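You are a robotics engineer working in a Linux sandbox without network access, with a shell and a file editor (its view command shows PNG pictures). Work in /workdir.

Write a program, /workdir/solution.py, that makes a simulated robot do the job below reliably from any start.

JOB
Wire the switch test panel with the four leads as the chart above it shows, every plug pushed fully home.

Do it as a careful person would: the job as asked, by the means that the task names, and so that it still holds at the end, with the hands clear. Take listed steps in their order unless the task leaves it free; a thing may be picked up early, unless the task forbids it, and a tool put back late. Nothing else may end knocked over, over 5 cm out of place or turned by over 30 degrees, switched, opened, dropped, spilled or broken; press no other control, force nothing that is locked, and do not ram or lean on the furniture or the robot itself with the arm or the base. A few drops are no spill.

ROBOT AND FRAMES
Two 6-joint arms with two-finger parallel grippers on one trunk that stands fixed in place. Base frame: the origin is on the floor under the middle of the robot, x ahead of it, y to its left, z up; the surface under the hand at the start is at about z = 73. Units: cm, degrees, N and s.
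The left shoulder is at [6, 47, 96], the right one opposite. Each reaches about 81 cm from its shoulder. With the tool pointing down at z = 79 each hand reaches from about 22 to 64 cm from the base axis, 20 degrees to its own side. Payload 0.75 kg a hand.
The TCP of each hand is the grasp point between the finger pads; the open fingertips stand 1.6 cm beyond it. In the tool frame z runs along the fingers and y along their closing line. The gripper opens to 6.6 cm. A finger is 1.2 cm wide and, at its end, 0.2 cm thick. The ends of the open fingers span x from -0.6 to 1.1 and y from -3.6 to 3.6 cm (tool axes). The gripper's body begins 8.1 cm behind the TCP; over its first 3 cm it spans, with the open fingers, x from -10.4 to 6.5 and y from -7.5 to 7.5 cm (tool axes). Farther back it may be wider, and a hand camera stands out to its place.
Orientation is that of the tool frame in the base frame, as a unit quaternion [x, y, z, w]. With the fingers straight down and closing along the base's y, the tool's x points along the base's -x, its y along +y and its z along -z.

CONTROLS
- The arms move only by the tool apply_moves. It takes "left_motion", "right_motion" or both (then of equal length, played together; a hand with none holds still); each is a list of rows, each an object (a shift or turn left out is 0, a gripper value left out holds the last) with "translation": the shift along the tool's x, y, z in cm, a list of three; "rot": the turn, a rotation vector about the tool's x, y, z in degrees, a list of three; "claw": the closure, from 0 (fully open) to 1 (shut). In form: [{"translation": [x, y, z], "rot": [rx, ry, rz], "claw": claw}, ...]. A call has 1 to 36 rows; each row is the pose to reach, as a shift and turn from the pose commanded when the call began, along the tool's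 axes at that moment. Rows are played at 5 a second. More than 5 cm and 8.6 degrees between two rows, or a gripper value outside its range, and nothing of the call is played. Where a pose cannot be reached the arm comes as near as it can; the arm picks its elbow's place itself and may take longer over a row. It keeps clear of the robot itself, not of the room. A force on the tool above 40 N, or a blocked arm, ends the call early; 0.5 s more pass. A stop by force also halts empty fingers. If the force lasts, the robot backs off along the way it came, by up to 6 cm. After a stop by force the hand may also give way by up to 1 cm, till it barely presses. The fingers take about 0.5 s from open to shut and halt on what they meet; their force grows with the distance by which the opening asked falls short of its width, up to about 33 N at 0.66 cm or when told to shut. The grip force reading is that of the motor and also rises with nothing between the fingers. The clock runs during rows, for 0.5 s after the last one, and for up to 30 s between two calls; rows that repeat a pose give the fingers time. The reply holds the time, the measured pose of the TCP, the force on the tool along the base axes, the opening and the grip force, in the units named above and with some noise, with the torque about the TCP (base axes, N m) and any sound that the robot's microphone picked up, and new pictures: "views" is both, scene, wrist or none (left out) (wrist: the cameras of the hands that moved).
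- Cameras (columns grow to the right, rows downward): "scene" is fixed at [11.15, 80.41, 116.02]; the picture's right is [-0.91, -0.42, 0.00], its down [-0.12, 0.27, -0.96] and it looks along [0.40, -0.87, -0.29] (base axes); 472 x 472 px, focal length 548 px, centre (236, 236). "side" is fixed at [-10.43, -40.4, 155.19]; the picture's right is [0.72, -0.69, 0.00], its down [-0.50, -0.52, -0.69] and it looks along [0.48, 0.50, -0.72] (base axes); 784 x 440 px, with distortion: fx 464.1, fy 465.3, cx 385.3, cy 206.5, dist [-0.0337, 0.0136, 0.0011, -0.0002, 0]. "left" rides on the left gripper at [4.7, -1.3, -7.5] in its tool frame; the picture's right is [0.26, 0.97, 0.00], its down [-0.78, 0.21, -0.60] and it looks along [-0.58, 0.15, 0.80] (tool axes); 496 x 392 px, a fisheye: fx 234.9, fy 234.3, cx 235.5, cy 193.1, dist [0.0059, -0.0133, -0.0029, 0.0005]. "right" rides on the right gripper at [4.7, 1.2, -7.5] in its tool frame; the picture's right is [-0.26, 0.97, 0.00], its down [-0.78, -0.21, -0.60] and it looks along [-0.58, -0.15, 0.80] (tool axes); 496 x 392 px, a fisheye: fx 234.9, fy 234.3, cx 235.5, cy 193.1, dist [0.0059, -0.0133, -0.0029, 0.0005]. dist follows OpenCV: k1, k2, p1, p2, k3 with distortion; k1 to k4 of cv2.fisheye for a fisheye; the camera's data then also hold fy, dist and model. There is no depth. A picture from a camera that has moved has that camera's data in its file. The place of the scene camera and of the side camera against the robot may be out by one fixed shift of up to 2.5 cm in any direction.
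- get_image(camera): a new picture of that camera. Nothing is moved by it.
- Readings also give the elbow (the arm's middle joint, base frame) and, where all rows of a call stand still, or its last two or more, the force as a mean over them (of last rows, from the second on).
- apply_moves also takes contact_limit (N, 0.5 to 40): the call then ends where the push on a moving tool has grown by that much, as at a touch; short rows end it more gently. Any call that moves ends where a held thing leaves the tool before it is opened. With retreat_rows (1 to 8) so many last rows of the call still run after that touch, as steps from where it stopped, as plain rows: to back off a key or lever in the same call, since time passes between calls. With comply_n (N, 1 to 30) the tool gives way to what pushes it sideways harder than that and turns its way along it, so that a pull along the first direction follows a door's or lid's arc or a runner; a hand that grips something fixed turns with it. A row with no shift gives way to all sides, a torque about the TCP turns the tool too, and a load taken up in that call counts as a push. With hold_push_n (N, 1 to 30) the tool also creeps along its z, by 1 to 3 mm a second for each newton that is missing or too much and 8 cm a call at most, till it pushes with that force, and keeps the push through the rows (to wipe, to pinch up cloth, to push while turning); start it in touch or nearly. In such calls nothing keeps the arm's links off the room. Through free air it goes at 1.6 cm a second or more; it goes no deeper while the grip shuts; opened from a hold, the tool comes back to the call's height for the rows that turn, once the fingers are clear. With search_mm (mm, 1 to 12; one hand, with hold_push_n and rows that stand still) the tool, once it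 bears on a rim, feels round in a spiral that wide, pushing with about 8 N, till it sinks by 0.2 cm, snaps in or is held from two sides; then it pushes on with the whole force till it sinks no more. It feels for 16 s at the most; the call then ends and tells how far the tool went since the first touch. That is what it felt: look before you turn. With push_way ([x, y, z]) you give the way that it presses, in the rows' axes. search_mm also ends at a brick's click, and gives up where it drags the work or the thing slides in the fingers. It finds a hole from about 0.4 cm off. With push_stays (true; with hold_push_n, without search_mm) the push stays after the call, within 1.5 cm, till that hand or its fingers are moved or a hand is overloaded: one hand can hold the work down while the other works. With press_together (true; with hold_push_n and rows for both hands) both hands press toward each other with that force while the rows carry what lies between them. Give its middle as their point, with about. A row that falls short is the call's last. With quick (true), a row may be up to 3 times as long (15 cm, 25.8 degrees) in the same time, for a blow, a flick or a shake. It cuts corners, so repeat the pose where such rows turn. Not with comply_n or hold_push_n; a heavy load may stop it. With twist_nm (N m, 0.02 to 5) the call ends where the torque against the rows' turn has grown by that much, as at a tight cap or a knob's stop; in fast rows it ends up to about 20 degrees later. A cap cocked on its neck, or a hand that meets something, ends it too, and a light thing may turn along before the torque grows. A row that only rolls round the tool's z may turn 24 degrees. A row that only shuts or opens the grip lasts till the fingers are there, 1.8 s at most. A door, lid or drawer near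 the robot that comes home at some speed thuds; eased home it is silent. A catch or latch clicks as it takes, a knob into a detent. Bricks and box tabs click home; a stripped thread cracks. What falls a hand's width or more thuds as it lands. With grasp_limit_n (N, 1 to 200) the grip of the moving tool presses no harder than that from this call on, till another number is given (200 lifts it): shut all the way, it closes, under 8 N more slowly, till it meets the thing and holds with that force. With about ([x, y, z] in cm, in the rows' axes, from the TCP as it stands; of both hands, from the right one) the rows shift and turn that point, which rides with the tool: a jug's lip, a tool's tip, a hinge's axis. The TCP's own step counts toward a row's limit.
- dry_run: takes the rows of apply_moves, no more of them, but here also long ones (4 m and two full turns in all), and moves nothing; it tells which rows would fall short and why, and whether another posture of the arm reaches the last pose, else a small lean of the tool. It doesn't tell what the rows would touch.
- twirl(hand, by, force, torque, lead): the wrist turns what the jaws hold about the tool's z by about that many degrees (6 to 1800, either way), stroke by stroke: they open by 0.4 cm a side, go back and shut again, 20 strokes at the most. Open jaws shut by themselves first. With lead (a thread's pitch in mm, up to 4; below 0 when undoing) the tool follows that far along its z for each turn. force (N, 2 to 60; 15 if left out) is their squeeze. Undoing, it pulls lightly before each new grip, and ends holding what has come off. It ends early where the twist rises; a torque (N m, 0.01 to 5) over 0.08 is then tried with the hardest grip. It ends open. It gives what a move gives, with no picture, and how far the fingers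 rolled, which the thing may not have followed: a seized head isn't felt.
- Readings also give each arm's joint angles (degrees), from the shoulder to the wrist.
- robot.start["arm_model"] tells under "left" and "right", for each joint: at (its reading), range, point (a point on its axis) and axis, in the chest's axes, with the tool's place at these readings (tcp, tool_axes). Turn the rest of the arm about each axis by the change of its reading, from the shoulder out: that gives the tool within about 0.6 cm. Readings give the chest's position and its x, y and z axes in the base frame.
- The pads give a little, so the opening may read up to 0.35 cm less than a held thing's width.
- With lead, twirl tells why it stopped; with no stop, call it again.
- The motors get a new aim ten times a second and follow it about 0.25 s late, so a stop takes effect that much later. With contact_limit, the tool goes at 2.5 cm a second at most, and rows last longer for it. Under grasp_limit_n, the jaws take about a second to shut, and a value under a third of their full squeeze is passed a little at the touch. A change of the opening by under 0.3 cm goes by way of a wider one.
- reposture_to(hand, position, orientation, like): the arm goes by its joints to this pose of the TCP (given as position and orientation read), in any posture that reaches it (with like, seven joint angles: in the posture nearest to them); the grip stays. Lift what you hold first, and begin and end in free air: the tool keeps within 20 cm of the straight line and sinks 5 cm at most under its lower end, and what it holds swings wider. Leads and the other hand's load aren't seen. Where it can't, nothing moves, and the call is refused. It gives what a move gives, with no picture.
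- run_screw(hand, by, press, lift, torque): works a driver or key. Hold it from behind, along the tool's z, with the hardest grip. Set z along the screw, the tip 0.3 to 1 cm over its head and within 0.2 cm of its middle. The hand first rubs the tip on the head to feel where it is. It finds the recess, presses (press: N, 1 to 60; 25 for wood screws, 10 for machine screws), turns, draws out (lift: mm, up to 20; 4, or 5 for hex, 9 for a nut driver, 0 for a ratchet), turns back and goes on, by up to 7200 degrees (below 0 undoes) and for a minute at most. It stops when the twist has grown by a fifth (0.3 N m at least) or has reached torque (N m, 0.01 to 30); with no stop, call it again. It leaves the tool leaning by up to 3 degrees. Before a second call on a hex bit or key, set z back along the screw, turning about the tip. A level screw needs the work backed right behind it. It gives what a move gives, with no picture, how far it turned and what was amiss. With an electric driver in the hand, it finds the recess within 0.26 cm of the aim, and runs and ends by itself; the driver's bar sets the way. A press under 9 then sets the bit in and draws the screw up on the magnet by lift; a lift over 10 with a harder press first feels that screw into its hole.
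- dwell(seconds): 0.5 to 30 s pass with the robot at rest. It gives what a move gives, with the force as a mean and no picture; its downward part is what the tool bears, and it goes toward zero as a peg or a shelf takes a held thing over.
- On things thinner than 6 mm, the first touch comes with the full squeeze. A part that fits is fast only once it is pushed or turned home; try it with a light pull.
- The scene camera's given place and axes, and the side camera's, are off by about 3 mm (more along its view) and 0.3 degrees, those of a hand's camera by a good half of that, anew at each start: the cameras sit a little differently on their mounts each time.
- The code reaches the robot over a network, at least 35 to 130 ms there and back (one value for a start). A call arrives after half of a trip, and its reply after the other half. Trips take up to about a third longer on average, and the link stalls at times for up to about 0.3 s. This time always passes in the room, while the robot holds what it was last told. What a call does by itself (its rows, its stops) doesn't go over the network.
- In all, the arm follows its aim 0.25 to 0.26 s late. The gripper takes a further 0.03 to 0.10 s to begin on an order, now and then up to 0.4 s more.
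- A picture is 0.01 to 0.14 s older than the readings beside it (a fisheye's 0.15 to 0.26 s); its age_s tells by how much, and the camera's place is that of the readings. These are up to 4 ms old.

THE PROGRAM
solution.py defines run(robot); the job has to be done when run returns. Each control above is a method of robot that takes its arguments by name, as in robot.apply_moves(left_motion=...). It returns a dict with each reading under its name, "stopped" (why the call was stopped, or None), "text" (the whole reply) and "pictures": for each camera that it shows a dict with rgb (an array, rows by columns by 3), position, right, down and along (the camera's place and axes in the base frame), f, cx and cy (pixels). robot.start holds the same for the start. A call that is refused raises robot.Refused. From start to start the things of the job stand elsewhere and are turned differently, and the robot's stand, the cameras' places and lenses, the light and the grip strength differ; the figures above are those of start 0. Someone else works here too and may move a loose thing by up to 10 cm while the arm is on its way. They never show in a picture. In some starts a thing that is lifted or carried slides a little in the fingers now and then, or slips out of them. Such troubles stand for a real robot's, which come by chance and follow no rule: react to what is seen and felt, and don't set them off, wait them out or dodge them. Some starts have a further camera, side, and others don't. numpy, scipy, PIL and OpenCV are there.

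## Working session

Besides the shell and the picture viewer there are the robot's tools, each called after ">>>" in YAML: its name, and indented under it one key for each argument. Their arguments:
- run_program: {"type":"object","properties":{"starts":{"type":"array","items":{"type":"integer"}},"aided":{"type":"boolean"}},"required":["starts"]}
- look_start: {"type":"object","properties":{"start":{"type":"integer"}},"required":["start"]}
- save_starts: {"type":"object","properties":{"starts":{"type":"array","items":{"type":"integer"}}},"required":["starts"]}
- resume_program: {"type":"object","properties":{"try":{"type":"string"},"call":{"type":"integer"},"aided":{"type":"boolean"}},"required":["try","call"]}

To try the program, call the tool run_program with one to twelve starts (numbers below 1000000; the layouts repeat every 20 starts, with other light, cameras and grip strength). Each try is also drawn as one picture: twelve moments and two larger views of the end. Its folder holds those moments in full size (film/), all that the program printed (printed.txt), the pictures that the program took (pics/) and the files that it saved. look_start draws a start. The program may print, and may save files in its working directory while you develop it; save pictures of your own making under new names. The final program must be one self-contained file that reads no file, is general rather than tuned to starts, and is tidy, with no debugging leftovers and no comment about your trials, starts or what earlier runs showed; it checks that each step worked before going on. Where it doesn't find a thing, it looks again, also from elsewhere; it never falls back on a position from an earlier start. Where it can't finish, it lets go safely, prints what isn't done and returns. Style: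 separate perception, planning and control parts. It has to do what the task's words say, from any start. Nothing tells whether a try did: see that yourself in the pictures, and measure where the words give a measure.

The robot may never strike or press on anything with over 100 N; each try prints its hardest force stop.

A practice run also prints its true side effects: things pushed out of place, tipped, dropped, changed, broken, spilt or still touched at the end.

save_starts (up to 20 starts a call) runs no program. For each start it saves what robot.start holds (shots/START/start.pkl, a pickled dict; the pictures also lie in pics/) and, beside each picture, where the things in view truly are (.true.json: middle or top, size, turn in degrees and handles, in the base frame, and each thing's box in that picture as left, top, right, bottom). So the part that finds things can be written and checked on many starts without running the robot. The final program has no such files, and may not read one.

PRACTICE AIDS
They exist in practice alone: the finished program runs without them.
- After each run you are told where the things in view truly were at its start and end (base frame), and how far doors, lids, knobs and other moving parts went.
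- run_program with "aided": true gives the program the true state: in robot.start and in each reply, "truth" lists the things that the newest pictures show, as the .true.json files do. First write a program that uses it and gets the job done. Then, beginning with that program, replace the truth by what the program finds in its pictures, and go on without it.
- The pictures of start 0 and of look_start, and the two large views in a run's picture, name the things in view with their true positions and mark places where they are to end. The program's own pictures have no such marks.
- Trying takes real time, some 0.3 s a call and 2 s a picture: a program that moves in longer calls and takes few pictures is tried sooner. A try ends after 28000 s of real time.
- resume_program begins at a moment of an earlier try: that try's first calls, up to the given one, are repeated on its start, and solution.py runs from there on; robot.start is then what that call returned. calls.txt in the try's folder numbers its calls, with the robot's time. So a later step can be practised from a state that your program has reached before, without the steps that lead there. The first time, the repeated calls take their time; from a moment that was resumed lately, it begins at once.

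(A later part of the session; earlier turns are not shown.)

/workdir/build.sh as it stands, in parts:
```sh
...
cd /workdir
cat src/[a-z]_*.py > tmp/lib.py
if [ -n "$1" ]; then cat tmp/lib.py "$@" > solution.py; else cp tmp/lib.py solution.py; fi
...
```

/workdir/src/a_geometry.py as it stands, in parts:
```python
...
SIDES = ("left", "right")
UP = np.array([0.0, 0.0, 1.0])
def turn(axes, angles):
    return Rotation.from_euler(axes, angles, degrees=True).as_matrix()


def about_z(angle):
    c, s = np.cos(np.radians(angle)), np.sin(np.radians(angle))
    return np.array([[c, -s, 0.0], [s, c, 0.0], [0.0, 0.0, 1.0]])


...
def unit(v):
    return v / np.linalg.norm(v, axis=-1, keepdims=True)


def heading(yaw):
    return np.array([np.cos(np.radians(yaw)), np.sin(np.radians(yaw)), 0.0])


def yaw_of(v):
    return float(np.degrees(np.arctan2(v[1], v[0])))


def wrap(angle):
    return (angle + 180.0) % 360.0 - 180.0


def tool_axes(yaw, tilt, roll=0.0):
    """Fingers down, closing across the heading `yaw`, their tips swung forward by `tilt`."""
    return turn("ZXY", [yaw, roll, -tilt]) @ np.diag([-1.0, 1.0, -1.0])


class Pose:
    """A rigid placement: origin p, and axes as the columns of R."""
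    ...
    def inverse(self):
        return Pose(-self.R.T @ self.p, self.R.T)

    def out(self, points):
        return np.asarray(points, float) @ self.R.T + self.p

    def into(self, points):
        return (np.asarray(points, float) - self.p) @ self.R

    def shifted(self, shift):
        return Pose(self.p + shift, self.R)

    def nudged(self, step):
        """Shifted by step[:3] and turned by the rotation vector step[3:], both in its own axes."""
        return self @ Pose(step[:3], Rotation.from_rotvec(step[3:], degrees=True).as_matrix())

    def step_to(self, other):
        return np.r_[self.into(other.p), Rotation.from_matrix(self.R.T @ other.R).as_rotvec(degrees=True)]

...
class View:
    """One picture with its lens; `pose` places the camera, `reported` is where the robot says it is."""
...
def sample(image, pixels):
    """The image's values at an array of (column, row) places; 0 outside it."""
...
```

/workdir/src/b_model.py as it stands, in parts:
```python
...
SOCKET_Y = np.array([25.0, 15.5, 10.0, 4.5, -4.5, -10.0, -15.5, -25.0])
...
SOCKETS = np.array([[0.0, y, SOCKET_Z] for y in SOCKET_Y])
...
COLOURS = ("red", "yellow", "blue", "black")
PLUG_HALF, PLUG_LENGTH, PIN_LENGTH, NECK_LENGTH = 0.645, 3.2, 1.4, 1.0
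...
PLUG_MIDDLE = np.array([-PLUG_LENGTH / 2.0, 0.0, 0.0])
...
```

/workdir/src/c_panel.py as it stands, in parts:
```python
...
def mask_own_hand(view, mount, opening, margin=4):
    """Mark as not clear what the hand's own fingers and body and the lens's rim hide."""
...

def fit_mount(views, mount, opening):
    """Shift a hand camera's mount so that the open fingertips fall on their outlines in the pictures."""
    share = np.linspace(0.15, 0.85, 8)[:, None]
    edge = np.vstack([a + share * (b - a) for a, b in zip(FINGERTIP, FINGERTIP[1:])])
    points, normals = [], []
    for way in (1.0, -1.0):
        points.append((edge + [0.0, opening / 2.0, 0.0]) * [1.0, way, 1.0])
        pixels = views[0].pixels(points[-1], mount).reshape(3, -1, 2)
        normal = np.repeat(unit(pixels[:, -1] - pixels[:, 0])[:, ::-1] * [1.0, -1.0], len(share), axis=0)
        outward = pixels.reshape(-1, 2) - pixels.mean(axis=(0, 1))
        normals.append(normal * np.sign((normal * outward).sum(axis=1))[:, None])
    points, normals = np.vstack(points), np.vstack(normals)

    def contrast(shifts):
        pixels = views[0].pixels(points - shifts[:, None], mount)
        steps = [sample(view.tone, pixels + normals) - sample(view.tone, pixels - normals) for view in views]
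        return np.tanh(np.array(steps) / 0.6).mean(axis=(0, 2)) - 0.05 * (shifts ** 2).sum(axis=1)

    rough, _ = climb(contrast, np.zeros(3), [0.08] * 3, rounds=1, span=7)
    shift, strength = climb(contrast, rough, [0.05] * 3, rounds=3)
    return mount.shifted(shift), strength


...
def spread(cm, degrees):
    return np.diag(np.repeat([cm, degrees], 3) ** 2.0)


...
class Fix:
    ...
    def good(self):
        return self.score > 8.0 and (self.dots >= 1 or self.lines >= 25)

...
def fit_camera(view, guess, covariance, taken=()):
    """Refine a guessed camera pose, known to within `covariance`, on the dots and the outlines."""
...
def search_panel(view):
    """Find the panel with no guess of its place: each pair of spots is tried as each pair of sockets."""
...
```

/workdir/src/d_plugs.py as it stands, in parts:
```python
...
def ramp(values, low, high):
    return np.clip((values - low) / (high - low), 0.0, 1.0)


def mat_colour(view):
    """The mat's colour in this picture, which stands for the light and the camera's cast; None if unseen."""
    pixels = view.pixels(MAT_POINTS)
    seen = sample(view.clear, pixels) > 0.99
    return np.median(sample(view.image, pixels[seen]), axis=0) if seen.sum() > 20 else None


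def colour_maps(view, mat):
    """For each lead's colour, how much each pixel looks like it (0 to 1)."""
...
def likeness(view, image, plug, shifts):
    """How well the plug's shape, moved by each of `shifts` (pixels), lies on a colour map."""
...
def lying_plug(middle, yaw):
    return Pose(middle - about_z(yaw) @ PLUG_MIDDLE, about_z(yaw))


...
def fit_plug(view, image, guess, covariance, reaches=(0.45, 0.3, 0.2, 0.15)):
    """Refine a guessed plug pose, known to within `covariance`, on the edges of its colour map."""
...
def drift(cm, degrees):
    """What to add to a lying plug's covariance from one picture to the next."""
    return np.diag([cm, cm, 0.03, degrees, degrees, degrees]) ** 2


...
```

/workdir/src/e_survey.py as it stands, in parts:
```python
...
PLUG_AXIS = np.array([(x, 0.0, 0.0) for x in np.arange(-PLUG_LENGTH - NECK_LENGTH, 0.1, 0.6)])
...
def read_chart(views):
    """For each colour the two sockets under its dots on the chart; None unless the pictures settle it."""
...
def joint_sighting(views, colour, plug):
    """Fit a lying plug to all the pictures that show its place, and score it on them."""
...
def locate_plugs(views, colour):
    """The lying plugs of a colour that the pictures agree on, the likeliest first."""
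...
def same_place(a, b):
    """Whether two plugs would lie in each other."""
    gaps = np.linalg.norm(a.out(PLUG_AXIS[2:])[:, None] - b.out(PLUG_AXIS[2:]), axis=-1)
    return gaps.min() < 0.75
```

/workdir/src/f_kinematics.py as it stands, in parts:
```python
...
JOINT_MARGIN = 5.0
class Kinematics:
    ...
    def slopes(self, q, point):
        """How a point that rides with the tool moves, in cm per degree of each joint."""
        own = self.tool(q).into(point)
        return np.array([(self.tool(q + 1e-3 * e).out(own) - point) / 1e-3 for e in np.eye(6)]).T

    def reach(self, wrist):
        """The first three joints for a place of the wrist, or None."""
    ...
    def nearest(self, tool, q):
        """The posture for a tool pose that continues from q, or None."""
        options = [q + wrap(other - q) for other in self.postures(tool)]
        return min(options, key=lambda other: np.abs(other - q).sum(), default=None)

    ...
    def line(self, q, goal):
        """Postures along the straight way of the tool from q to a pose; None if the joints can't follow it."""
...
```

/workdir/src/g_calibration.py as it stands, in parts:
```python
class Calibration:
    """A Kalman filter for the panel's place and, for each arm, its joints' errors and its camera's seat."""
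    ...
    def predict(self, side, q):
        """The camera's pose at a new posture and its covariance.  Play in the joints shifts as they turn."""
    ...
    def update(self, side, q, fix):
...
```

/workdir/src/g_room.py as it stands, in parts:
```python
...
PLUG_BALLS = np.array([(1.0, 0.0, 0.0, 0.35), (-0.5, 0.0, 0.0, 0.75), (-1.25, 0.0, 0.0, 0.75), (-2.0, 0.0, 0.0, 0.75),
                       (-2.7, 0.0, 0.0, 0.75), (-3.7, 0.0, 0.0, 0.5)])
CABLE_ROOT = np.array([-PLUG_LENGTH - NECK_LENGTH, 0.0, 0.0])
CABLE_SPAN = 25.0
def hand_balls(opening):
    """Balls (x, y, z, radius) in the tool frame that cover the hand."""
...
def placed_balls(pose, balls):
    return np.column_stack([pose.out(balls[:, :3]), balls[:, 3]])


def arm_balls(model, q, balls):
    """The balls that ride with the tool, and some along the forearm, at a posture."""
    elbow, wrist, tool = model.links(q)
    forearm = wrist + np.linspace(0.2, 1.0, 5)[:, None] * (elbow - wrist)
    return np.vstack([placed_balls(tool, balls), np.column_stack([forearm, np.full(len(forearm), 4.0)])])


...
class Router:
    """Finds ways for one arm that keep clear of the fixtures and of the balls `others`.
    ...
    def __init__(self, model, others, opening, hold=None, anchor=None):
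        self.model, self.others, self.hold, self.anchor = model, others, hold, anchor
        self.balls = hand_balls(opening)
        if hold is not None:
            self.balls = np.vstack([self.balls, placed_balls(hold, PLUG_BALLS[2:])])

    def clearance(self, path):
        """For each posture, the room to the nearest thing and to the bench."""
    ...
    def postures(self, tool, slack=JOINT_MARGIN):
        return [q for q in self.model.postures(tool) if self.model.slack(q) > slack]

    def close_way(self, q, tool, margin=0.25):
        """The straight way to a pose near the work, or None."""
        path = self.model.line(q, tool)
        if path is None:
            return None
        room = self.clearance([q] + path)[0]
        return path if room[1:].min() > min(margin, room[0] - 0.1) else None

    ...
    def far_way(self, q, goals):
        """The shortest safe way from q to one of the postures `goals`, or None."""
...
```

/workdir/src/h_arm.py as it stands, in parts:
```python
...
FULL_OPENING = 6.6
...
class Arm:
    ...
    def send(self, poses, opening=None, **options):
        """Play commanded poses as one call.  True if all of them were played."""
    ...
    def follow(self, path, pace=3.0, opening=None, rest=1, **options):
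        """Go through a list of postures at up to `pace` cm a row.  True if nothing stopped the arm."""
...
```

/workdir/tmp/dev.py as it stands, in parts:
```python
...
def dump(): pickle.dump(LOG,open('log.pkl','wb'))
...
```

```bash
cd /workdir; git mv -k src/g_calibration.py src/e2_calibration.py 2>/dev/null; [ -f src/g_calibration.py ] && mv src/g_calibration.py src/e2_calibration.py
cd src; mv a_geometry.py 10_geometry.py; mv b_model.py 11_model.py; mv c_panel.py 20_panel.py; mv d_plugs.py 21_plugs.py; mv e_survey.py 22_survey.py; mv e2_calibration.py 23_calibration.py; mv f_kinematics.py 30_kinematics.py; mv g_room.py 31_room.py; mv h_arm.py 40_arm.py; rm i_hand.py
sed -i 's#src/\[a-z\]_\*.py#src/[0-9]*.py#' ../build.sh
cat > 32_moves.py <<'E'
# ======================================================================================
# Planning: which plug goes where, and how it is held
# ======================================================================================

# Grips as (yaw of the hand against the plug, tilt, cost).  A plug is pushed home only from behind.
PUSHING_GRIPS = [(0.0, 40.0, 0.0), (0.0, 46.0, 0.4), (0.0, 33.0, 0.4)]
CARRYING_GRIPS = PUSHING_GRIPS + [(0.0, 18.0, 0.6), (0.0, 0.0, 0.8), (180.0, 0.0, 1.5), (180.0, 20.0, 1.5), (180.0, 40.0, 1.5)]
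OPENINGS = (3.2, 2.5, 1.9)
HOLDING, RELEASING = 1.3, 2.6
ROLLS = (0.0, 15.0, -15.0, 28.0, -28.0, 40.0, -40.0)
LOOP_DEPTH = 17.0
SPOTS = [lying_plug(np.array([x, y, PLUG_HALF]), yaw) for x in np.arange(-28.0, -7.0, 2.5)
         for y in np.arange(-30.0, 38.0, 2.5) for yaw in (-60.0, -40.0, -20.0, 0.0, 20.0, 40.0, 60.0)]
FOOTPRINT = np.array([(x, y, -0.3) for x in np.arange(-4.0, 1.6, 0.5) for y in np.arange(-2.0, 2.1, 0.4)])


def grip_pose(yaw, tilt):
    """The tool in a lying plug's frame: the fingertips just off the mat, the pads on the body's middle."""
    c, s = np.cos(np.radians(tilt)), np.sin(np.radians(tilt))
    height = 0.2 + 1.6 * c + 0.85 * s
    ahead = (height - 0.275 * s - 0.8) * s / c - 0.275 * c
    return Pose([-1.68, 0.0, height - PLUG_HALF] - ahead * heading(yaw), tool_axes(yaw, tilt))


def flat(plug):
    return lying_plug(np.r_[plug.out(PLUG_MIDDLE)[:2], PLUG_HALF], yaw_of(plug.R[:, 0]))


def at_socket(socket, roll, depth, rise=0.0, aside=0.0):
    """A plug on a socket's axis with its front at `depth`, or off the axis toward its own top or left."""
    return Pose(SOCKETS[socket], turn("x", roll)) @ Pose([depth, aside, rise])


def entry_poses(socket, roll):
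    """The plug as it comes up to a socket, as it sits in it, and where the open hand leaves to."""
    return at_socket(socket, roll, -4.5, 2.0), at_socket(socket, roll, 0.0), at_socket(socket, roll, -2.0, 6.0)


@dataclass
class Grip:
    side: str
    tool: Pose
    rise: np.ndarray
    opening: float
    hover: np.ndarray
    cost: float


@dataclass
class Move:
    """A plug is taken with a grip and goes either into a socket or to a spot on the mat."""
    colour: str
    plug: Sighting
    grip: Grip
    socket: int = None
    spot: Pose = None


class Scene:
    """What is known of the leads: their sockets, which of these are filled, and where the loose plugs lie."""

    def __init__(self):
        self.wiring, self.filled, self.loose, self.views = {}, set(), {}, []

    def free_sockets(self, colour):
        return [socket for socket in self.wiring[colour] if socket not in self.filled]

    def anchor(self, colour):
        """Where the lead leaves the panel, if one end of it is plugged in."""
        return next((SOCKETS[socket] + CABLE_ROOT for socket in self.wiring[colour] if socket in self.filled), None)

    def other_end(self, colour, plug):
        """The other plug of the same lead, or None if that isn't known."""
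        ends = [Pose(SOCKETS[socket]) for socket in self.wiring[colour] if socket in self.filled]
        return next(iter(ends + [other.pose for other in self.loose[colour] if other is not plug]), None)

    def balls(self, without=None):
        """The plugs as obstacles; those in sockets with the stiff first stretch of their cables."""
        stub = np.vstack([PLUG_BALLS[1:], [(-5.0, 0.0, 0.0, 0.3), (-6.0, 0.0, -0.2, 0.2)]])
        balls = [placed_balls(Pose(SOCKETS[socket]), stub) for socket in self.filled]
        balls += [placed_balls(plug.pose, PLUG_BALLS) for plugs in self.loose.values() for plug in plugs if plug is not without]
        return np.vstack([np.zeros((0, 4))] + balls)

    def in_loop(self, colour, plug):
        """Whether the lead of that colour, once plugged in, would hang over a lying plug."""
        sides = SOCKET_Y[self.wiring[colour]]
        x, y, _ = plug.out(PLUG_MIDDLE)
        return x > -LOOP_DEPTH and sides.min() - 3.5 < y < sides.max() + 3.5


class Planner:
    """Chooses the next move.  `models` are the arms' kinematics, `mishaps` the moves that went wrong."""

    def __init__(self, models, scene, mishaps):
        self.models, self.scene, self.mishaps = models, scene, mishaps

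    def router(self, side, plug, opening, hold=None, anchor=None):
        return Router(self.models[side], self.scene.balls(plug), opening, hold, anchor)

    def strain(self, side, q):
        return 15.0 / max(self.models[side].slack(q), 1.0)

    def grips(self, side, plug, pose, kinds):
        """The ways in which an arm can take `plug` where it lies at `pose`."""
        for yaw, tilt, cost in kinds:
            tool = grip_pose(yaw, tilt)
            routers = [self.router(side, plug, opening) for opening in OPENINGS]
            for q in routers[0].postures(pose @ tool):
                rises = [8.0 * UP + back * (pose @ tool).R[:, 2] * [1.0, 1.0, 0.0] for back in (-4.5, 0.0)] + [[-4.0, 0.0, 5.0]]
                for (narrow, router), rise in itertools.product(enumerate(routers), rises):
                    way = router.close_way(q, (pose @ tool).shifted(rise)) if router.clearance([q])[0][0] > 0.25 else None
                    if way is not None and router.model.slack(way[-1]) > JOINT_MARGIN:
                        yield Grip(side, tool, np.array(rise), OPENINGS[narrow], way[-1], cost + 0.5 * narrow + self.strain(side, q))
                        break

    def entries(self, side, plug, hold, socket):
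        """The ways in which an arm can push a plug home, the best first: (cost, roll, posture before the socket)."""
        router, found = self.router(side, plug, RELEASING), []
        for roll in ROLLS:
            before, home, after = (pose @ hold.inverse() for pose in entry_poses(socket, roll))
            for q in router.postures(home):
                room, height = router.clearance([q])
                if room[0] > 0.4 and height[0] > 2.0:
                    ways = [router.close_way(q, pose) for pose in (before, after)]
                    if all(way is not None and np.abs(way[-1] - q).max() < 45.0 for way in ways):
                        straight = ramp(abs(q[4]), 20.0, 5.0)
                        found.append((abs(roll) / 25.0 + self.strain(side, q) + straight, roll, ways[0][-1]))
        return sorted(found, key=lambda entry: entry[0])

    def carry(self, colour, plug, grip, goals):
        """The way of the held plug from above its place to one of the postures `goals`, or None."""
        router = self.router(grip.side, plug, HOLDING, grip.tool.inverse(), self.scene.anchor(colour))
        return router.far_way(grip.hover, goals)

    def repeats(self, plug, grip):
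        """The cost of trying again what has gone wrong before."""
        near = [move.grip for move in self.mishaps if np.linalg.norm(move.plug.middle - plug.middle) < 2.0]
        return sum(3.0 if other.side == grip.side and np.allclose(other.tool.R, grip.tool.R) else 1.0 for other in near)

    def lead_cost(self, colour, plug, socket):
        """The cost of dragging the lead's other end along and of crossing its two ends."""
        other = self.scene.other_end(colour, plug)
        if other is None or len(self.scene.free_sockets(colour)) < 2:
            return 0.0
        drag = np.linalg.norm(other.out(CABLE_ROOT) - SOCKETS[socket] - CABLE_ROOT) - CABLE_SPAN
        across = about_z(90.0) @ (plug.pose.R[:, 0] + other.R[:, 0])
        crossed = ((plug.pose.p - other.p) @ across > 0.0) != (SOCKET_Y[socket] == SOCKET_Y[self.scene.wiring[colour]].max())
        return 0.12 * max(drag, 0.0) + 1.5 * crossed

    def plugging(self, colour, plugs):
        """The best move that takes one of these plugs straight into a socket, or None."""
        options = []
        for side, plug in itertools.product(SIDES, plugs):
            for grip, socket in itertools.product(self.grips(side, plug, flat(plug.pose), PUSHING_GRIPS), self.scene.free_sockets(colour)):
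                for cost, _, q in self.entries(side, plug, grip.tool.inverse(), socket)[:3]:
                    cost += grip.cost + self.repeats(plug, grip) + self.lead_cost(colour, plug, socket)
                    options.append((cost + np.abs(q - grip.hover)[3:].sum() / 150.0, Move(colour, plug, grip, socket=socket), q))
        options.sort(key=lambda option: option[0])
        return next((move for _, move, q in options[:20] if self.carry(colour, move.plug, move.grip, [q]) is not None), None)

    def spot_costs(self, colour, plug):
        """For each of SPOTS, how little it suits the plug; infinite where it won't do."""
        other, start = self.scene.other_end(colour, plug), flat(plug.pose)
        waiting = [lead for lead in COLOURS if lead != colour and self.scene.free_sockets(lead)]
        obstacles = self.scene.balls(plug)
        costs = 8.0 * clutter(self.scene.views, np.array([spot.out(FOOTPRINT) for spot in SPOTS])).mean(axis=1)
        for index, spot in enumerate(SPOTS):
            costs[index] += 0.05 * np.linalg.norm(spot.p - start.p) + 0.008 * np.linalg.norm(start.step_to(spot)[3:])
            costs[index] += 1.5 * any(self.scene.in_loop(lead, spot) for lead in waiting)
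            gaps = np.linalg.norm(spot.out(PLUG_AXIS)[:, None, :2] - obstacles[:, :2], axis=-1)
            if gaps.min(initial=np.inf) < 3.5:
                costs[index] = np.inf
            if other is not None:
                span = other.out(CABLE_ROOT) - spot.out(CABLE_ROOT)
                excess = max(np.linalg.norm(span) - CABLE_SPAN + 5.0, 0.0)
                costs[index] += 0.25 * excess + 1.5 * max(unit(span) @ spot.R[:, 0] + 0.06 * np.linalg.norm(span) - 0.6, 0.0)
        return costs

    def shifting(self, colour, plug, out_of=None):
        """The best move that lays a plug where it can be taken to a socket, and clear of lead `out_of`'s loop."""
        grips = [grip for side in SIDES for grip in self.grips(side, plug, flat(plug.pose), CARRYING_GRIPS)]
        grips.sort(key=lambda grip: grip.cost + self.repeats(plug, grip))
        holds = [grip_pose(yaw, tilt) for yaw, tilt, _ in PUSHING_GRIPS]
        takers = [(side, tool) for side, tool in itertools.product(SIDES, holds)
                  if any(self.entries(side, plug, tool.inverse(), socket) for socket in self.scene.free_sockets(colour))]
        costs, tries = self.spot_costs(colour, plug), 0
        for index in np.argsort(costs)[:np.isfinite(costs).sum() if grips else 0]:
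            spot = SPOTS[index]
            if out_of is not None and self.scene.in_loop(out_of, spot.shifted([1.5, 0.0, 0.0])) or same_place(spot, plug.pose):
                continue
            settled = [lying_plug(spot.out(PLUG_MIDDLE), yaw_of(spot.R[:, 0]) + swing) for swing in (-20.0, 0.0, 20.0)]
            if not any(all(self.router(side, plug, OPENINGS[0]).can_stand(pose @ tool) for pose in settled) for side, tool in takers):
                continue
            for grip in grips:
                router = self.router(grip.side, plug, RELEASING)
                ways = [router.close_way(q, (spot @ grip.tool).shifted(5.0 * UP)) for q in router.can_stand(spot @ grip.tool)]
                goals = [way[-1] for way in ways if way is not None]
                tries += bool(goals)
                if goals and self.carry(colour, plug, grip, goals) is not None:
                    return Move(colour, plug, grip, spot=spot)
                if tries > 30:
                    return None
        return None

    def under_loop(self, colour):
        return [(other, plug) for other in COLOURS if other != colour for plug in self.scene.loose[other]
                if self.scene.in_loop(colour, plug.pose)]

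    def next_move(self):
        """A lead that is begun is finished first; before the next one, its loop's place is cleared of plugs."""
        scene = self.scene
        leads = [colour for colour in COLOURS if scene.loose[colour]]
        leads.sort(key=lambda colour: (len(scene.free_sockets(colour)), len(self.under_loop(colour)),
                                       -abs(SOCKET_Y[scene.wiring[colour]].mean())))
        for colour in leads:
            for other, plug in self.under_loop(colour) if len(scene.free_sockets(colour)) == 2 else []:
                if move := self.shifting(other, plug, out_of=colour):
                    return move
            if move := self.plugging(colour, scene.loose[colour]):
                return move
            middle = SOCKETS[scene.free_sockets(colour)].mean(axis=0)
            for plug in sorted(scene.loose[colour], key=lambda plug: np.linalg.norm(plug.middle - middle)):
                if move := self.shifting(colour, plug):
                    return move
        return None


E
python3 - <<'E'
p='31_room.py'; s=open(p).read()
s=s.replace('''    def close_way(self''','''    def can_stand(self, tool):
        """The postures for a tool pose that leave room all round."""
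        return [q for q in self.postures(tool, JOINT_MARGIN + 3.0) if self.clearance([q])[0][0] > 0.7]

    def close_way(self''')
s=s.replace("self.balls = np.vstack([self.balls, placed_balls(hold, PLUG_BALLS[2:])])","self.balls = np.vstack([self.balls, placed_balls(hold, PLUG_BALLS)])")
open(p,'w').write(s)
p='22_survey.py'; s=open(p).read()
s=s.rstrip('\n')+'''


def clutter(views, points):
    """How far the pictures agree that some lead lies at each of the points (0 to 1)."""
    total, weights = np.zeros(points.shape[:-1]), np.full(points.shape[:-1], 1e-9)
    for view in views:
        pixels = view.pixels(points)
        weight = sample(view.clear, pixels) / np.linalg.norm(points - view.pose.p, axis=-1) ** 4
        total += weight * sample(np.max(list(view.maps.values()), axis=0), pixels)
        weights += weight
    return total / weights


def seated_plug(view, colour, socket, roll=0.0):
    """The plug of a colour as a picture shows it in a socket; its score is low if there is none."""
    guess = Pose(SOCKETS[socket] - [0.1, 0.0, 0.0], turn("x", roll))
    sighting = fit_plug(view, view.maps[colour], guess, np.diag([0.4, 0.03, 0.03, 8.0, 2.0, 2.0]) ** 2)
    sighting.score = float(likeness(view, view.maps[colour], sighting.pose, np.zeros((1, 2)))[0])
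    return sighting


'''
open(p,'w').write(s)
p='20_panel.py'; s=open(p).read()
s=s.replace('''def fit_mount(''','''def mask_balls(view, balls):
    """Mark as not clear what balls (x, y, z, radius) hide."""
    for (column, row), ball in zip(view.pixels(balls[:, :3]), balls):
        radius = 1.2 * view.focal[0] * ball[3] / np.linalg.norm(ball[:3] - view.pose.p)
        cv2.circle(view.clear, (round(column), round(row)), round(radius), 0.0, -1)


def fit_mount(''')
open(p,'w').write(s)
E
cat > 41_hand.py <<'E'
class Setback(Exception):
    """A step didn't work out; the job looks afresh and goes on."""


class Hand(Arm):
    """An arm with its camera.  Its poses are true ones in the panel frame, kept right by what it sees."""

    def __init__(self, robot, side, scene):
        super().__init__(robot, side)
        self.scene, self.calibration, self.partner = scene, None, None
        self.first_view = View(robot.start["pictures"][side])
        self.mount = self.tool.inverse() @ self.first_view.reported
        self.residual, self.mat, self.view, self.fix = Pose(), None, None, None
        self.plug, self.hold, self.anchor = None, None, None

    def model(self):
        model = self.calibration.model(self.side)
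        model.tip = model.tip @ self.residual @ self.mount.inverse()
        return model

    def pose(self):
        return self.model().tool(self.q)

    def balls(self):
        return arm_balls(self.model(), self.q, hand_balls(self.opening))

    def picture(self):
        if self.side not in self.reply["pictures"]:
            self.send([self.command] * 2, views="wrist")
        self.view = View(self.reply["pictures"][self.side])
        mask_own_hand(self.view, self.mount, self.opening)
        return self.view

    def look(self):
        """Take the picture, place it against the panel and bring the calibration up to date."""
        view, calibration = self.picture(), self.calibration
        view.pose, covariance = calibration.predict(self.side, self.q)
        mask_balls(view, self.partner.balls() + [0.0, 0.0, 0.0, 0.8])
        self.fix = fit_camera(view, view.pose, 4.0 * covariance + spread(0.3, 0.7), self.scene.filled)
        self.residual = Pose()
        if self.fix.good():
            calibration.update(self.side, self.q, self.fix)
            expected = calibration.model(self.side).tool(self.q)
            slack = spread(0.06, 0.15)
            step = slack @ np.linalg.solve(slack + self.fix.covariance, expected.step_to(self.fix.pose))
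            self.residual = Pose().nudged(step)
        view.pose = self.pose() @ self.mount
        mat = mat_colour(view)
        self.mat = self.mat if mat is None else mat
        view.maps = colour_maps(view, self.mat)
        return view

    def router(self, opening=None, laden=True):
        others = np.vstack([self.scene.balls(self.plug), self.partner.balls() + [0.0, 0.0, 0.0, 1.5]])
        return Router(self.model(), others, opening or self.opening, self.hold if laden else None, self.anchor)

    def go(self, path, look, **options):
        if path is None:
            raise Setback(f"the {self.side} arm has no safe way")
        if not self.follow(path, rest=2, **({"views": "wrist"} if look else {}), **options):
            raise Setback(f"the {self.side} arm was stopped: {self.reply['stopped']}")
        return self.look() if look else None

    def travel(self, tool, like=None, opening=None, look=True):
        """Go to a pose through free air, in the posture nearest to `like` if that is given."""
        router = self.router(max(opening or 0.0, self.opening))
        goals = router.postures(tool, 2.0)
        if like is not None:
            goals = sorted(goals, key=lambda q: np.abs(q - like).sum())[:1]
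        return self.go(router.far_way(self.q, goals), look, opening=opening, pace=3.5 if self.hold is None else 2.5)

    def slide(self, tool, look=True, pace=2.0):
        """Go straight to a pose near the work."""
        return self.go(self.router(laden=False).close_way(self.q, tool, margin=0.0), look, pace=pace)


E
cat > 42_handling.py <<'E'
# ======================================================================================
# Control: taking, laying down and plugging in
# ======================================================================================

GRIPPED = (0.95, 1.42)
JOINT_STIFFNESS = np.array([130.0, 125.0, 220.0, 60.0, 120.0, 20.0])  # N m per radian
PUSH_STEP, MOST_PUSH, MOST_PUSH_OUTSIDE = 0.15, 17.0, 5.5
# Where the pin is tried against the socket's middle, one place after the other: (up, left).
PROBES = [(0.0, 0.0), (0.0, 0.0), (0.25, 0.0), (-0.25, 0.0), (0.0, 0.25), (0.0, -0.25), (0.5, 0.0), (-0.5, 0.0)]


def follow_plug(view, colour, plug):
    """The plug's place from a new, nearer picture."""
    seen = fit_plug(view, view.maps[colour], plug.pose, plug.covariance + drift(0.07, 1.0))
    if likeness(view, view.maps[colour], seen.pose, np.zeros((1, 2)))[0] < 0.35:
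        raise Setback(f"the {colour} plug is no longer where it was")
    return seen


def take(hand, move):
    """Pick a plug off the mat and lift it; `hand.hold` then tells how it sits in the fingers."""
    grip, colour = move.grip, move.colour
    hand.plug = move.plug
    view = hand.travel((flat(move.plug.pose) @ grip.tool).shifted(grip.rise), grip.hover, grip.opening)
    plug = joint_sighting(hand.scene.views + [view], colour, move.plug.pose)
    hand.scene.views.append(view)
    for shift in (0.3 * grip.rise, 0.4 * UP, 0.0 * UP):
        plug = follow_plug(view, colour, plug)
        view = hand.slide((flat(plug.pose) @ grip.tool).shifted(shift))
    plug = follow_plug(view, colour, plug)
    hand.scene.views = []
    hand.grip(0.0, views="wrist")
    hand.look()
    if not GRIPPED[0] < hand.opening < GRIPPED[1]:
        raise Setback(f"the fingers closed to {hand.opening:.1f} cm on the {colour} plug")
    tool = hand.pose()
    lying = flat(plug.pose)
    square = about_z(yaw_of(tool.R[:, 1] * np.sign(tool.R[:, 1] @ lying.R[:, 1])) - 90.0)
    hand.hold = tool.inverse() @ Pose(lying.p, square)
    hand.hold.p[1] = 0.0
    hand.anchor = hand.scene.anchor(colour)
    hand.slide(tool.shifted(0.7 * grip.rise))


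def let_go(hand, opening=RELEASING):
    hand.grip(opening)
    hand.hold = hand.anchor = None


def lay_down(hand, spot):
    tool = spot.shifted(0.1 * UP) @ hand.hold.inverse()
    hand.travel(tool.shifted(5.0 * UP))
    hand.slide(tool, look=False)
    let_go(hand)
    hand.slide(hand.pose().shifted(6.0 * UP), look=False)


def push(hand, home):
    """Push the held plug along its axis toward the pose `home`, in short steps that lead the soft joints.

    Gives whether it snapped in, and how far short of home its front stopped.
    """
    model, lag, force, bias = hand.model(), hand.lag(), 0.0, np.zeros(6)

    def front():
        return (model.tool(hand.q) @ hand.hold).p

    def on_axis(depth):
        return model.nearest(home.shifted([depth, 0.0, 0.0]) @ hand.hold.inverse(), hand.q)

    snapped, depth = False, front()[0]
    for _ in range(45):
        give = np.degrees(np.degrees(model.slopes(hand.q, front())[0] / 100.0) / JOINT_STIFFNESS)
        whole = hand.send([hand.kinematics.tool(on_axis(depth + PUSH_STEP) + lag + give * force + bias)])
        progress, depth = front()[0] - depth, front()[0]
        force = max(0.0, force + np.clip((PUSH_STEP - progress) / 0.08, -2.0, 2.0))
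        bias += 0.4 * (on_axis(depth) - hand.q)
        snapped = "snap" in hand.reply["text"] and depth > -1.0
        if snapped or not whole or depth > 1.0 or force > (MOST_PUSH if depth > -0.95 else MOST_PUSH_OUTSIDE):
            break
    hand.send([hand.kinematics.tool(hand.q + hand.friction.band[:, 0])] * 2)
    return snapped, -depth


def plug_in(hand, planner, colour, socket):
    """Carry the held plug to a socket, push it home and leave it there."""
    router = hand.router()
    entries = planner.entries(hand.side, hand.plug, hand.hold, socket)
    entries.sort(key=lambda entry: entry[0] + np.abs(entry[2] - hand.q)[3:].sum() / 150.0)
    roll, path = next(((roll, path) for _, roll, q in entries if (path := router.far_way(hand.q, [q]))), (0.0, None))
    hand.go(path, look=True, pace=2.5)
    for rise, aside in PROBES:
        for gap in (1.5, 0.6):
            hand.slide(at_socket(socket, roll, -PIN_LENGTH - gap, rise, aside) @ hand.hold.inverse())
        snapped, short = push(hand, at_socket(socket, roll, 0.0, rise, aside))
        if snapped:
            break
    else:
        hand.slide(entry_poses(socket, roll)[0] @ hand.hold.inverse(), look=False)
        raise Setback(f"the {colour} plug didn't go in")
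    leave = entry_poses(socket, roll)[2] @ hand.hold.inverse()
    let_go(hand)
    hand.slide(leave)
    hand.scene.filled.add(socket)


E
cat > 50_job.py <<'E'
# ======================================================================================
# The job
# ======================================================================================

# Places of the left hand, mirrored for the right one, as (x, y, z, yaw, tilt).
FIRST_LOOKS = [(30.0, 16.0, 97.0, 0.0, 28.0), (28.0, 8.0, 99.0, 0.0, 24.0), (28.0, 24.0, 97.0, -15.0, 28.0),
               (32.0, 14.0, 101.0, 15.0, 20.0)]  # base frame
ASIDE = (27.0, 36.0, 99.0, 0.0, 10.0)  # base frame
POSTS = [(-24.0, 9.0, 20.0, 0.0, 18.0), (-20.0, 27.0, 22.0, 0.0, 24.0)]  # panel frame
MORE_POSTS = [(-19.0, 3.0, 15.0, -15.0, 25.0), (-17.0, 19.0, 16.0, 0.0, 8.0), (-25.0, 17.0, 18.0, 0.0, -10.0),
              (-18.0, 33.0, 18.0, 0.0, 10.0)]  # panel frame
MOST_MOVES = 45


def place_for(side, place):
    x, y, z, yaw, tilt = place
    way = 1.0 if side == "left" else -1.0
    return Pose([x, way * y, z], tool_axes(way * yaw, tilt))


class Job:
    def __init__(self, robot):
        self.scene, self.mishaps = Scene(), []
        self.hands = {side: Hand(robot, side, self.scene) for side in SIDES}
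        left, right = self.hands.values()
        left.partner, right.partner = right, left

    def find_panel(self):
        """Let each hand look until it sees the panel, and start the calibration from that."""
        fixes = {}
        for side, hand in self.hands.items():
            for place in FIRST_LOOKS:
                path = hand.kinematics.line(hand.q, place_for(side, place))
                if path is None or not hand.follow(path, opening=FULL_OPENING, rest=2, views="wrist"):
                    continue
                view = hand.picture()
                hand.mount, _ = fit_mount([hand.first_view, view], hand.mount, FULL_OPENING)
                mask_own_hand(view, hand.mount, FULL_OPENING)
                if fix := search_panel(view):
                    fixes[side] = fix
                    break
            else:
                raise Setback(f"the {side} hand's camera can't find the panel")
        calibration = Calibration({side: hand.kinematics for side, hand in self.hands.items()},
                                  {side: hand.mount for side, hand in self.hands.items()},
                                  self.hands["left"].view.reported @ fixes["left"].pose.inverse())
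        for side, hand in self.hands.items():
            hand.calibration = calibration
            calibration.update(side, hand.q, fixes[side])
        self.scene.views = [hand.look() for hand in self.hands.values()]

    def step_aside(self, hand):
        tool = hand.model().base @ place_for(hand.side, ASIDE)
        if np.linalg.norm(hand.pose().p - tool.p) > 4.0:
            hand.travel(tool, opening=FULL_OPENING, look=False)

    def look_from(self, posts):
        """Each hand in turn visits those of the posts that it can reach."""
        for hand in sorted(self.hands.values(), key=lambda hand: hand.pose().p[2]):
            for post in posts:
                tool = place_for(hand.side, post)
                if hand.router(FULL_OPENING).can_stand(tool):
                    self.scene.views.append(hand.travel(tool, opening=FULL_OPENING))
            self.step_aside(hand)

    def survey(self):
        """Bring the scene up to date, looking from more places while something is missing from it."""
        scene = self.scene
        for posts in (POSTS, MORE_POSTS):
            self.look_from(posts)
            scene.wiring = scene.wiring or read_chart(scene.views)
            if scene.wiring is None:
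                continue
            scene.loose = {colour: locate_plugs(scene.views, colour)[:len(scene.free_sockets(colour))] for colour in COLOURS}
            if all(sum(plug.score > 0.6 for plug in scene.loose[colour]) == len(scene.free_sockets(colour)) for colour in COLOURS):
                return

    def planner(self):
        return Planner({side: hand.model() for side, hand in self.hands.items()}, self.scene, self.mishaps)

    def make(self, move):
        hand = self.hands[move.grip.side]
        take(hand, move)
        if move.socket is None:
            lay_down(hand, move.spot)
        else:
            plug_in(hand, self.planner(), move.colour, move.socket)
        self.scene.loose[move.colour].remove(move.plug)

    def recover(self, hand):
        """After a setback: put down what the hand holds and get it into free air."""
        if hand.hold is not None and hand.opening > GRIPPED[0]:
            plug = flat(hand.pose() @ hand.hold)
            lay_down(hand, plug.shifted([min(0.0, -9.0 - plug.p[0]), 0.0, 0.0]))
        else:
            let_go(hand)
            hand.slide(hand.pose().shifted([-1.0, 0.0, 5.0]), look=False)

    def do(self):
        self.find_panel()
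        for _ in range(MOST_MOVES):
            self.survey()
            if len(self.scene.filled) == len(SOCKETS):
                return
            move = self.planner().next_move()
            if move is None:
                print("no move")
                return
            try:
                self.make(move)
            except Setback as setback:
                print(setback)
                self.mishaps.append(move)
                self.recover(self.hands[move.grip.side])


def run(robot):
    Job(robot).do()
E
cd ..; cat > tmp/hook.py <<'E'


# ---------------- development logging ----------------
import pickle,time,traceback,os
np.set_printoptions(precision=2,suppress=True,linewidth=200)
LOG=[]; NOTES=open('notes.txt','w'); TAG=['start']; JOB=[]; T0=time.time()
def note(*a): print('[%d]'%(len(LOG)),*a,file=NOTES,flush=True)
def rv(R): return Rotation.from_matrix(R).as_rotvec(degrees=True)
class Spy:
    def __init__(s,robot): s._r=robot; s.start=robot.start; s.Refused=robot.Refused
    def apply_moves(s,**kw):
        r=s._r.apply_moves(**kw); side='left' if 'left_motion' in kw else 'right'
        LOG.append(dict(tag=TAG[0],side=side,truth=r.get('truth'),F=r[side+'_wrist_force'],w=r[side+'_width'],n=len(LOG)+1))
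        extra=[l for l in r['text'].split('\n') if not l.startswith(('left_','right_','chest','clock','left joints','right joints','stops so far'))]
        if extra: note('   !',extra)
        return r
    def __getattr__(s,name): return getattr(s._r,name)
def wrapm(owner,name,before=None,after=None):
    f=owner[name] if isinstance(owner,dict) else getattr(owner,name)
    def g(*a,**k):
        if before: before(*a,**k)
        r=f(*a,**k)
        if after: after(r,*a,**k)
        return r
    if isinstance(owner,dict): owner[name]=g
    else: setattr(owner,name,g)
def tr(h,colour):
    T=Pose([round(h.calibration.state[0]/5)*5,round((h.calibration.state[1]-2)/5)*5+2,73])
    return [(T.into(t['centre']).round(2).tolist(),round(wrap(t['yaw']+90)),t['tilt']) for t in h.reply.get('truth') or [] if t['name']==colour+' plug']
CUR=[None]
def looked(v,h):
    P=lambda p:None if p is None else (p.p.copy(),p.R.copy())
    LOG[-1].update(pic=h.reply['pictures'][h.side],pose=P(v.pose),mount=P(h.mount),mat=h.mat,hold=P(h.hold),fix=(h.fix.dots,h.fix.lines,h.fix.score),colour=CUR[0],filled=set(h.scene.filled),partner=h.partner.balls(),q=h.q.copy())
    if not h.fix.good(): note('   poor fix',TAG[0],h.fix.dots,h.fix.lines,round(h.fix.score))
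    if h.hold is not None:
        n=fit_plug(v,v.maps[CUR[0]],h.pose()@h.hold,np.diag([.3,.08,.2,2,5,1.5])**2); new=h.pose().inverse()@n.pose; B=h.pose()@h.hold
        t=min(tr(h,CUR[0]),key=lambda t:np.linalg.norm(t[0]-B.p),default=None)
        note('   inhand',h.hold.step_to(new),round(n.score,2),'tip',B.out([1.4,0,0]),'fit-tip',n.pose.out([1.4,0,0])-B.out([1.4,0,0]),*(['true-mid',t[0]-B.out([-1.4,0,0]),t[1:]] if t else []))
wrapm(Hand,'look',after=looked)
def settag(t): return lambda *a,**k: TAG.__setitem__(0,t)
G=globals()
wrapm(Job,'survey',settag('survey'),lambda r,j: note('SCENE t=%d'%(time.time()-T0),sorted(j.scene.filled),' '.join(c+':'+' '.join('(%.1f,%.1f,%.0f|%.2f)'%(*p.middle[:2],p.yaw,p.score) for p in ps) for c,ps in j.scene.loose.items() if ps)))
def planned(m,p):
    if m is None: return note('MOVE none')
    CUR[0]=m.colour; z=m.grip.tool.R[:,2]
    note('MOVE t=%d'%(time.time()-T0),m.colour,m.plug.middle[:2],round(m.plug.yaw),m.grip.side,'tilt',round(np.degrees(np.arctan2(z[0],-z[2]))),'rev' if m.grip.tool.R[1,1]<0 else '','open',m.grip.opening,'->',m.socket if m.spot is None else (m.spot.out(PLUG_MIDDLE)[:2],round(yaw_of(m.spot.R[:,0]))))
wrapm(Planner,'next_move',after=planned)
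wrapm(G,'take',settag('take'),lambda r,h,m: note('  took',h.opening,m.grip.tool.inverse().step_to(h.hold)))
wrapm(G,'follow_plug',after=lambda r,v,c,p: note('   plug',r.middle,round(r.yaw,1),round(r.score,2),round(float(likeness(v,v.maps[c],r.pose,np.zeros((1,2)))[0]),2)))
wrapm(G,'lay_down',settag('lay'))
wrapm(G,'plug_in',settag('in'),lambda r,h,p,c,k: (lambda s: note('  seated',s.pose.p[0].round(2),round(s.score,2),[t for t in tr(h,c) if t[0][2]>3]))(seated_plug(h.view,c,k)))
wrapm(G,'push',after=lambda r,h,home: note('  push',r,'roll',rv(home.R)[0].round(),(h.pose()@h.hold).p-home.p,'q',h.q.round()))
wrapm(Job,'recover',lambda j,h: (note('SETBACK',sys.exc_info()[1]),settag('recover')()))
import sys
def run(robot):
    try: JOB.append(Job(Spy(robot))); JOB[0].do()
    except Exception: note(traceback.format_exc()); print(traceback.format_exc()[-400:])
    finally: note('END t=%d'%(time.time()-T0)); pickle.dump(LOG,open('log.pkl','wb'))
E
./build.sh tmp/hook.py
```

```text
(no output)
```

>>> run_program:
  starts: [24]
  aided: true

```text
start 24: the program ran to its end; ended at 799 s after 425 calls; force stops 0; side effects: blue lead a is still touched; picture: runs/011_start24/film.png
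truly, at the start (base frame, cm): red test lead middle [31.6, -7.9, 73.3]; red plug middle [40.5, -1.8, 73.6], turned -73.0 degrees; red plug middle [42.4, -8.3, 73.6], turned -73.0 degrees; yellow test lead middle [30.6, 24.1, 73.3]; yellow plug middle [40.5, 28.4, 73.6], turned -85.0 degrees; yellow plug middle [41.1, 21.7, 73.6], turned -85.0 degrees; blue test lead middle [32.5, -17.0, 73.3]; blue plug middle [42.2, -12.4, 73.6], turned -83.0 degrees; blue plug middle [43.1, -19.2, 73.6], turned -83.0 degrees; black test lead middle [35.2, 9.0, 73.3]; black plug middle [45.9, 9.5, 73.6], turned -106.0 degrees; black plug middle [44.1, 2.9, 73.6], turned -106.0 degrees
truly, at the end (base frame, cm): red test lead middle [43.7, 22.2, 76.1]; red plug middle [53.6, 27.0, 78.0], turned -90.0 degrees; red plug middle [53.6, 17.5, 78.0], turned -90.0 degrees; yellow test lead middle [43.5, -4.0, 75.1]; yellow plug middle [53.6, -2.5, 77.9], turned -90.0 degrees; yellow plug middle [41.6, 5.4, 73.9], turned 18.0 degrees; blue test lead middle [39.4, 3.3, 75.3]; blue plug middle [53.1, 6.3, 78.3], turned -90.0 degrees; blue plug middle [38.0, -10.5, 73.7], turned -167.0 degrees; black test lead middle [44.7, -18.5, 76.3]; black plug middle [53.5, -23.0, 78.0], turned -90.0 degrees; black plug middle [53.5, -13.5, 78.0], turned -90.0 degrees; thumb nut middle [53.0, 60.0, 73.6], turned -90.0 degrees
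the right arm has no safe way
the right arm has no safe way
^^^^^^^^^^^^^^^^^^^^^
  File "solution.py", line 1636, in apply_moves
    r=s._r.apply_moves(**kw); side='left' if 'left_motion' in kw else 'right'
    return self._answer()
           ~~~~~~~~~~~~^^
Refused: row 1 steps farther than a row can; nothing moved
```

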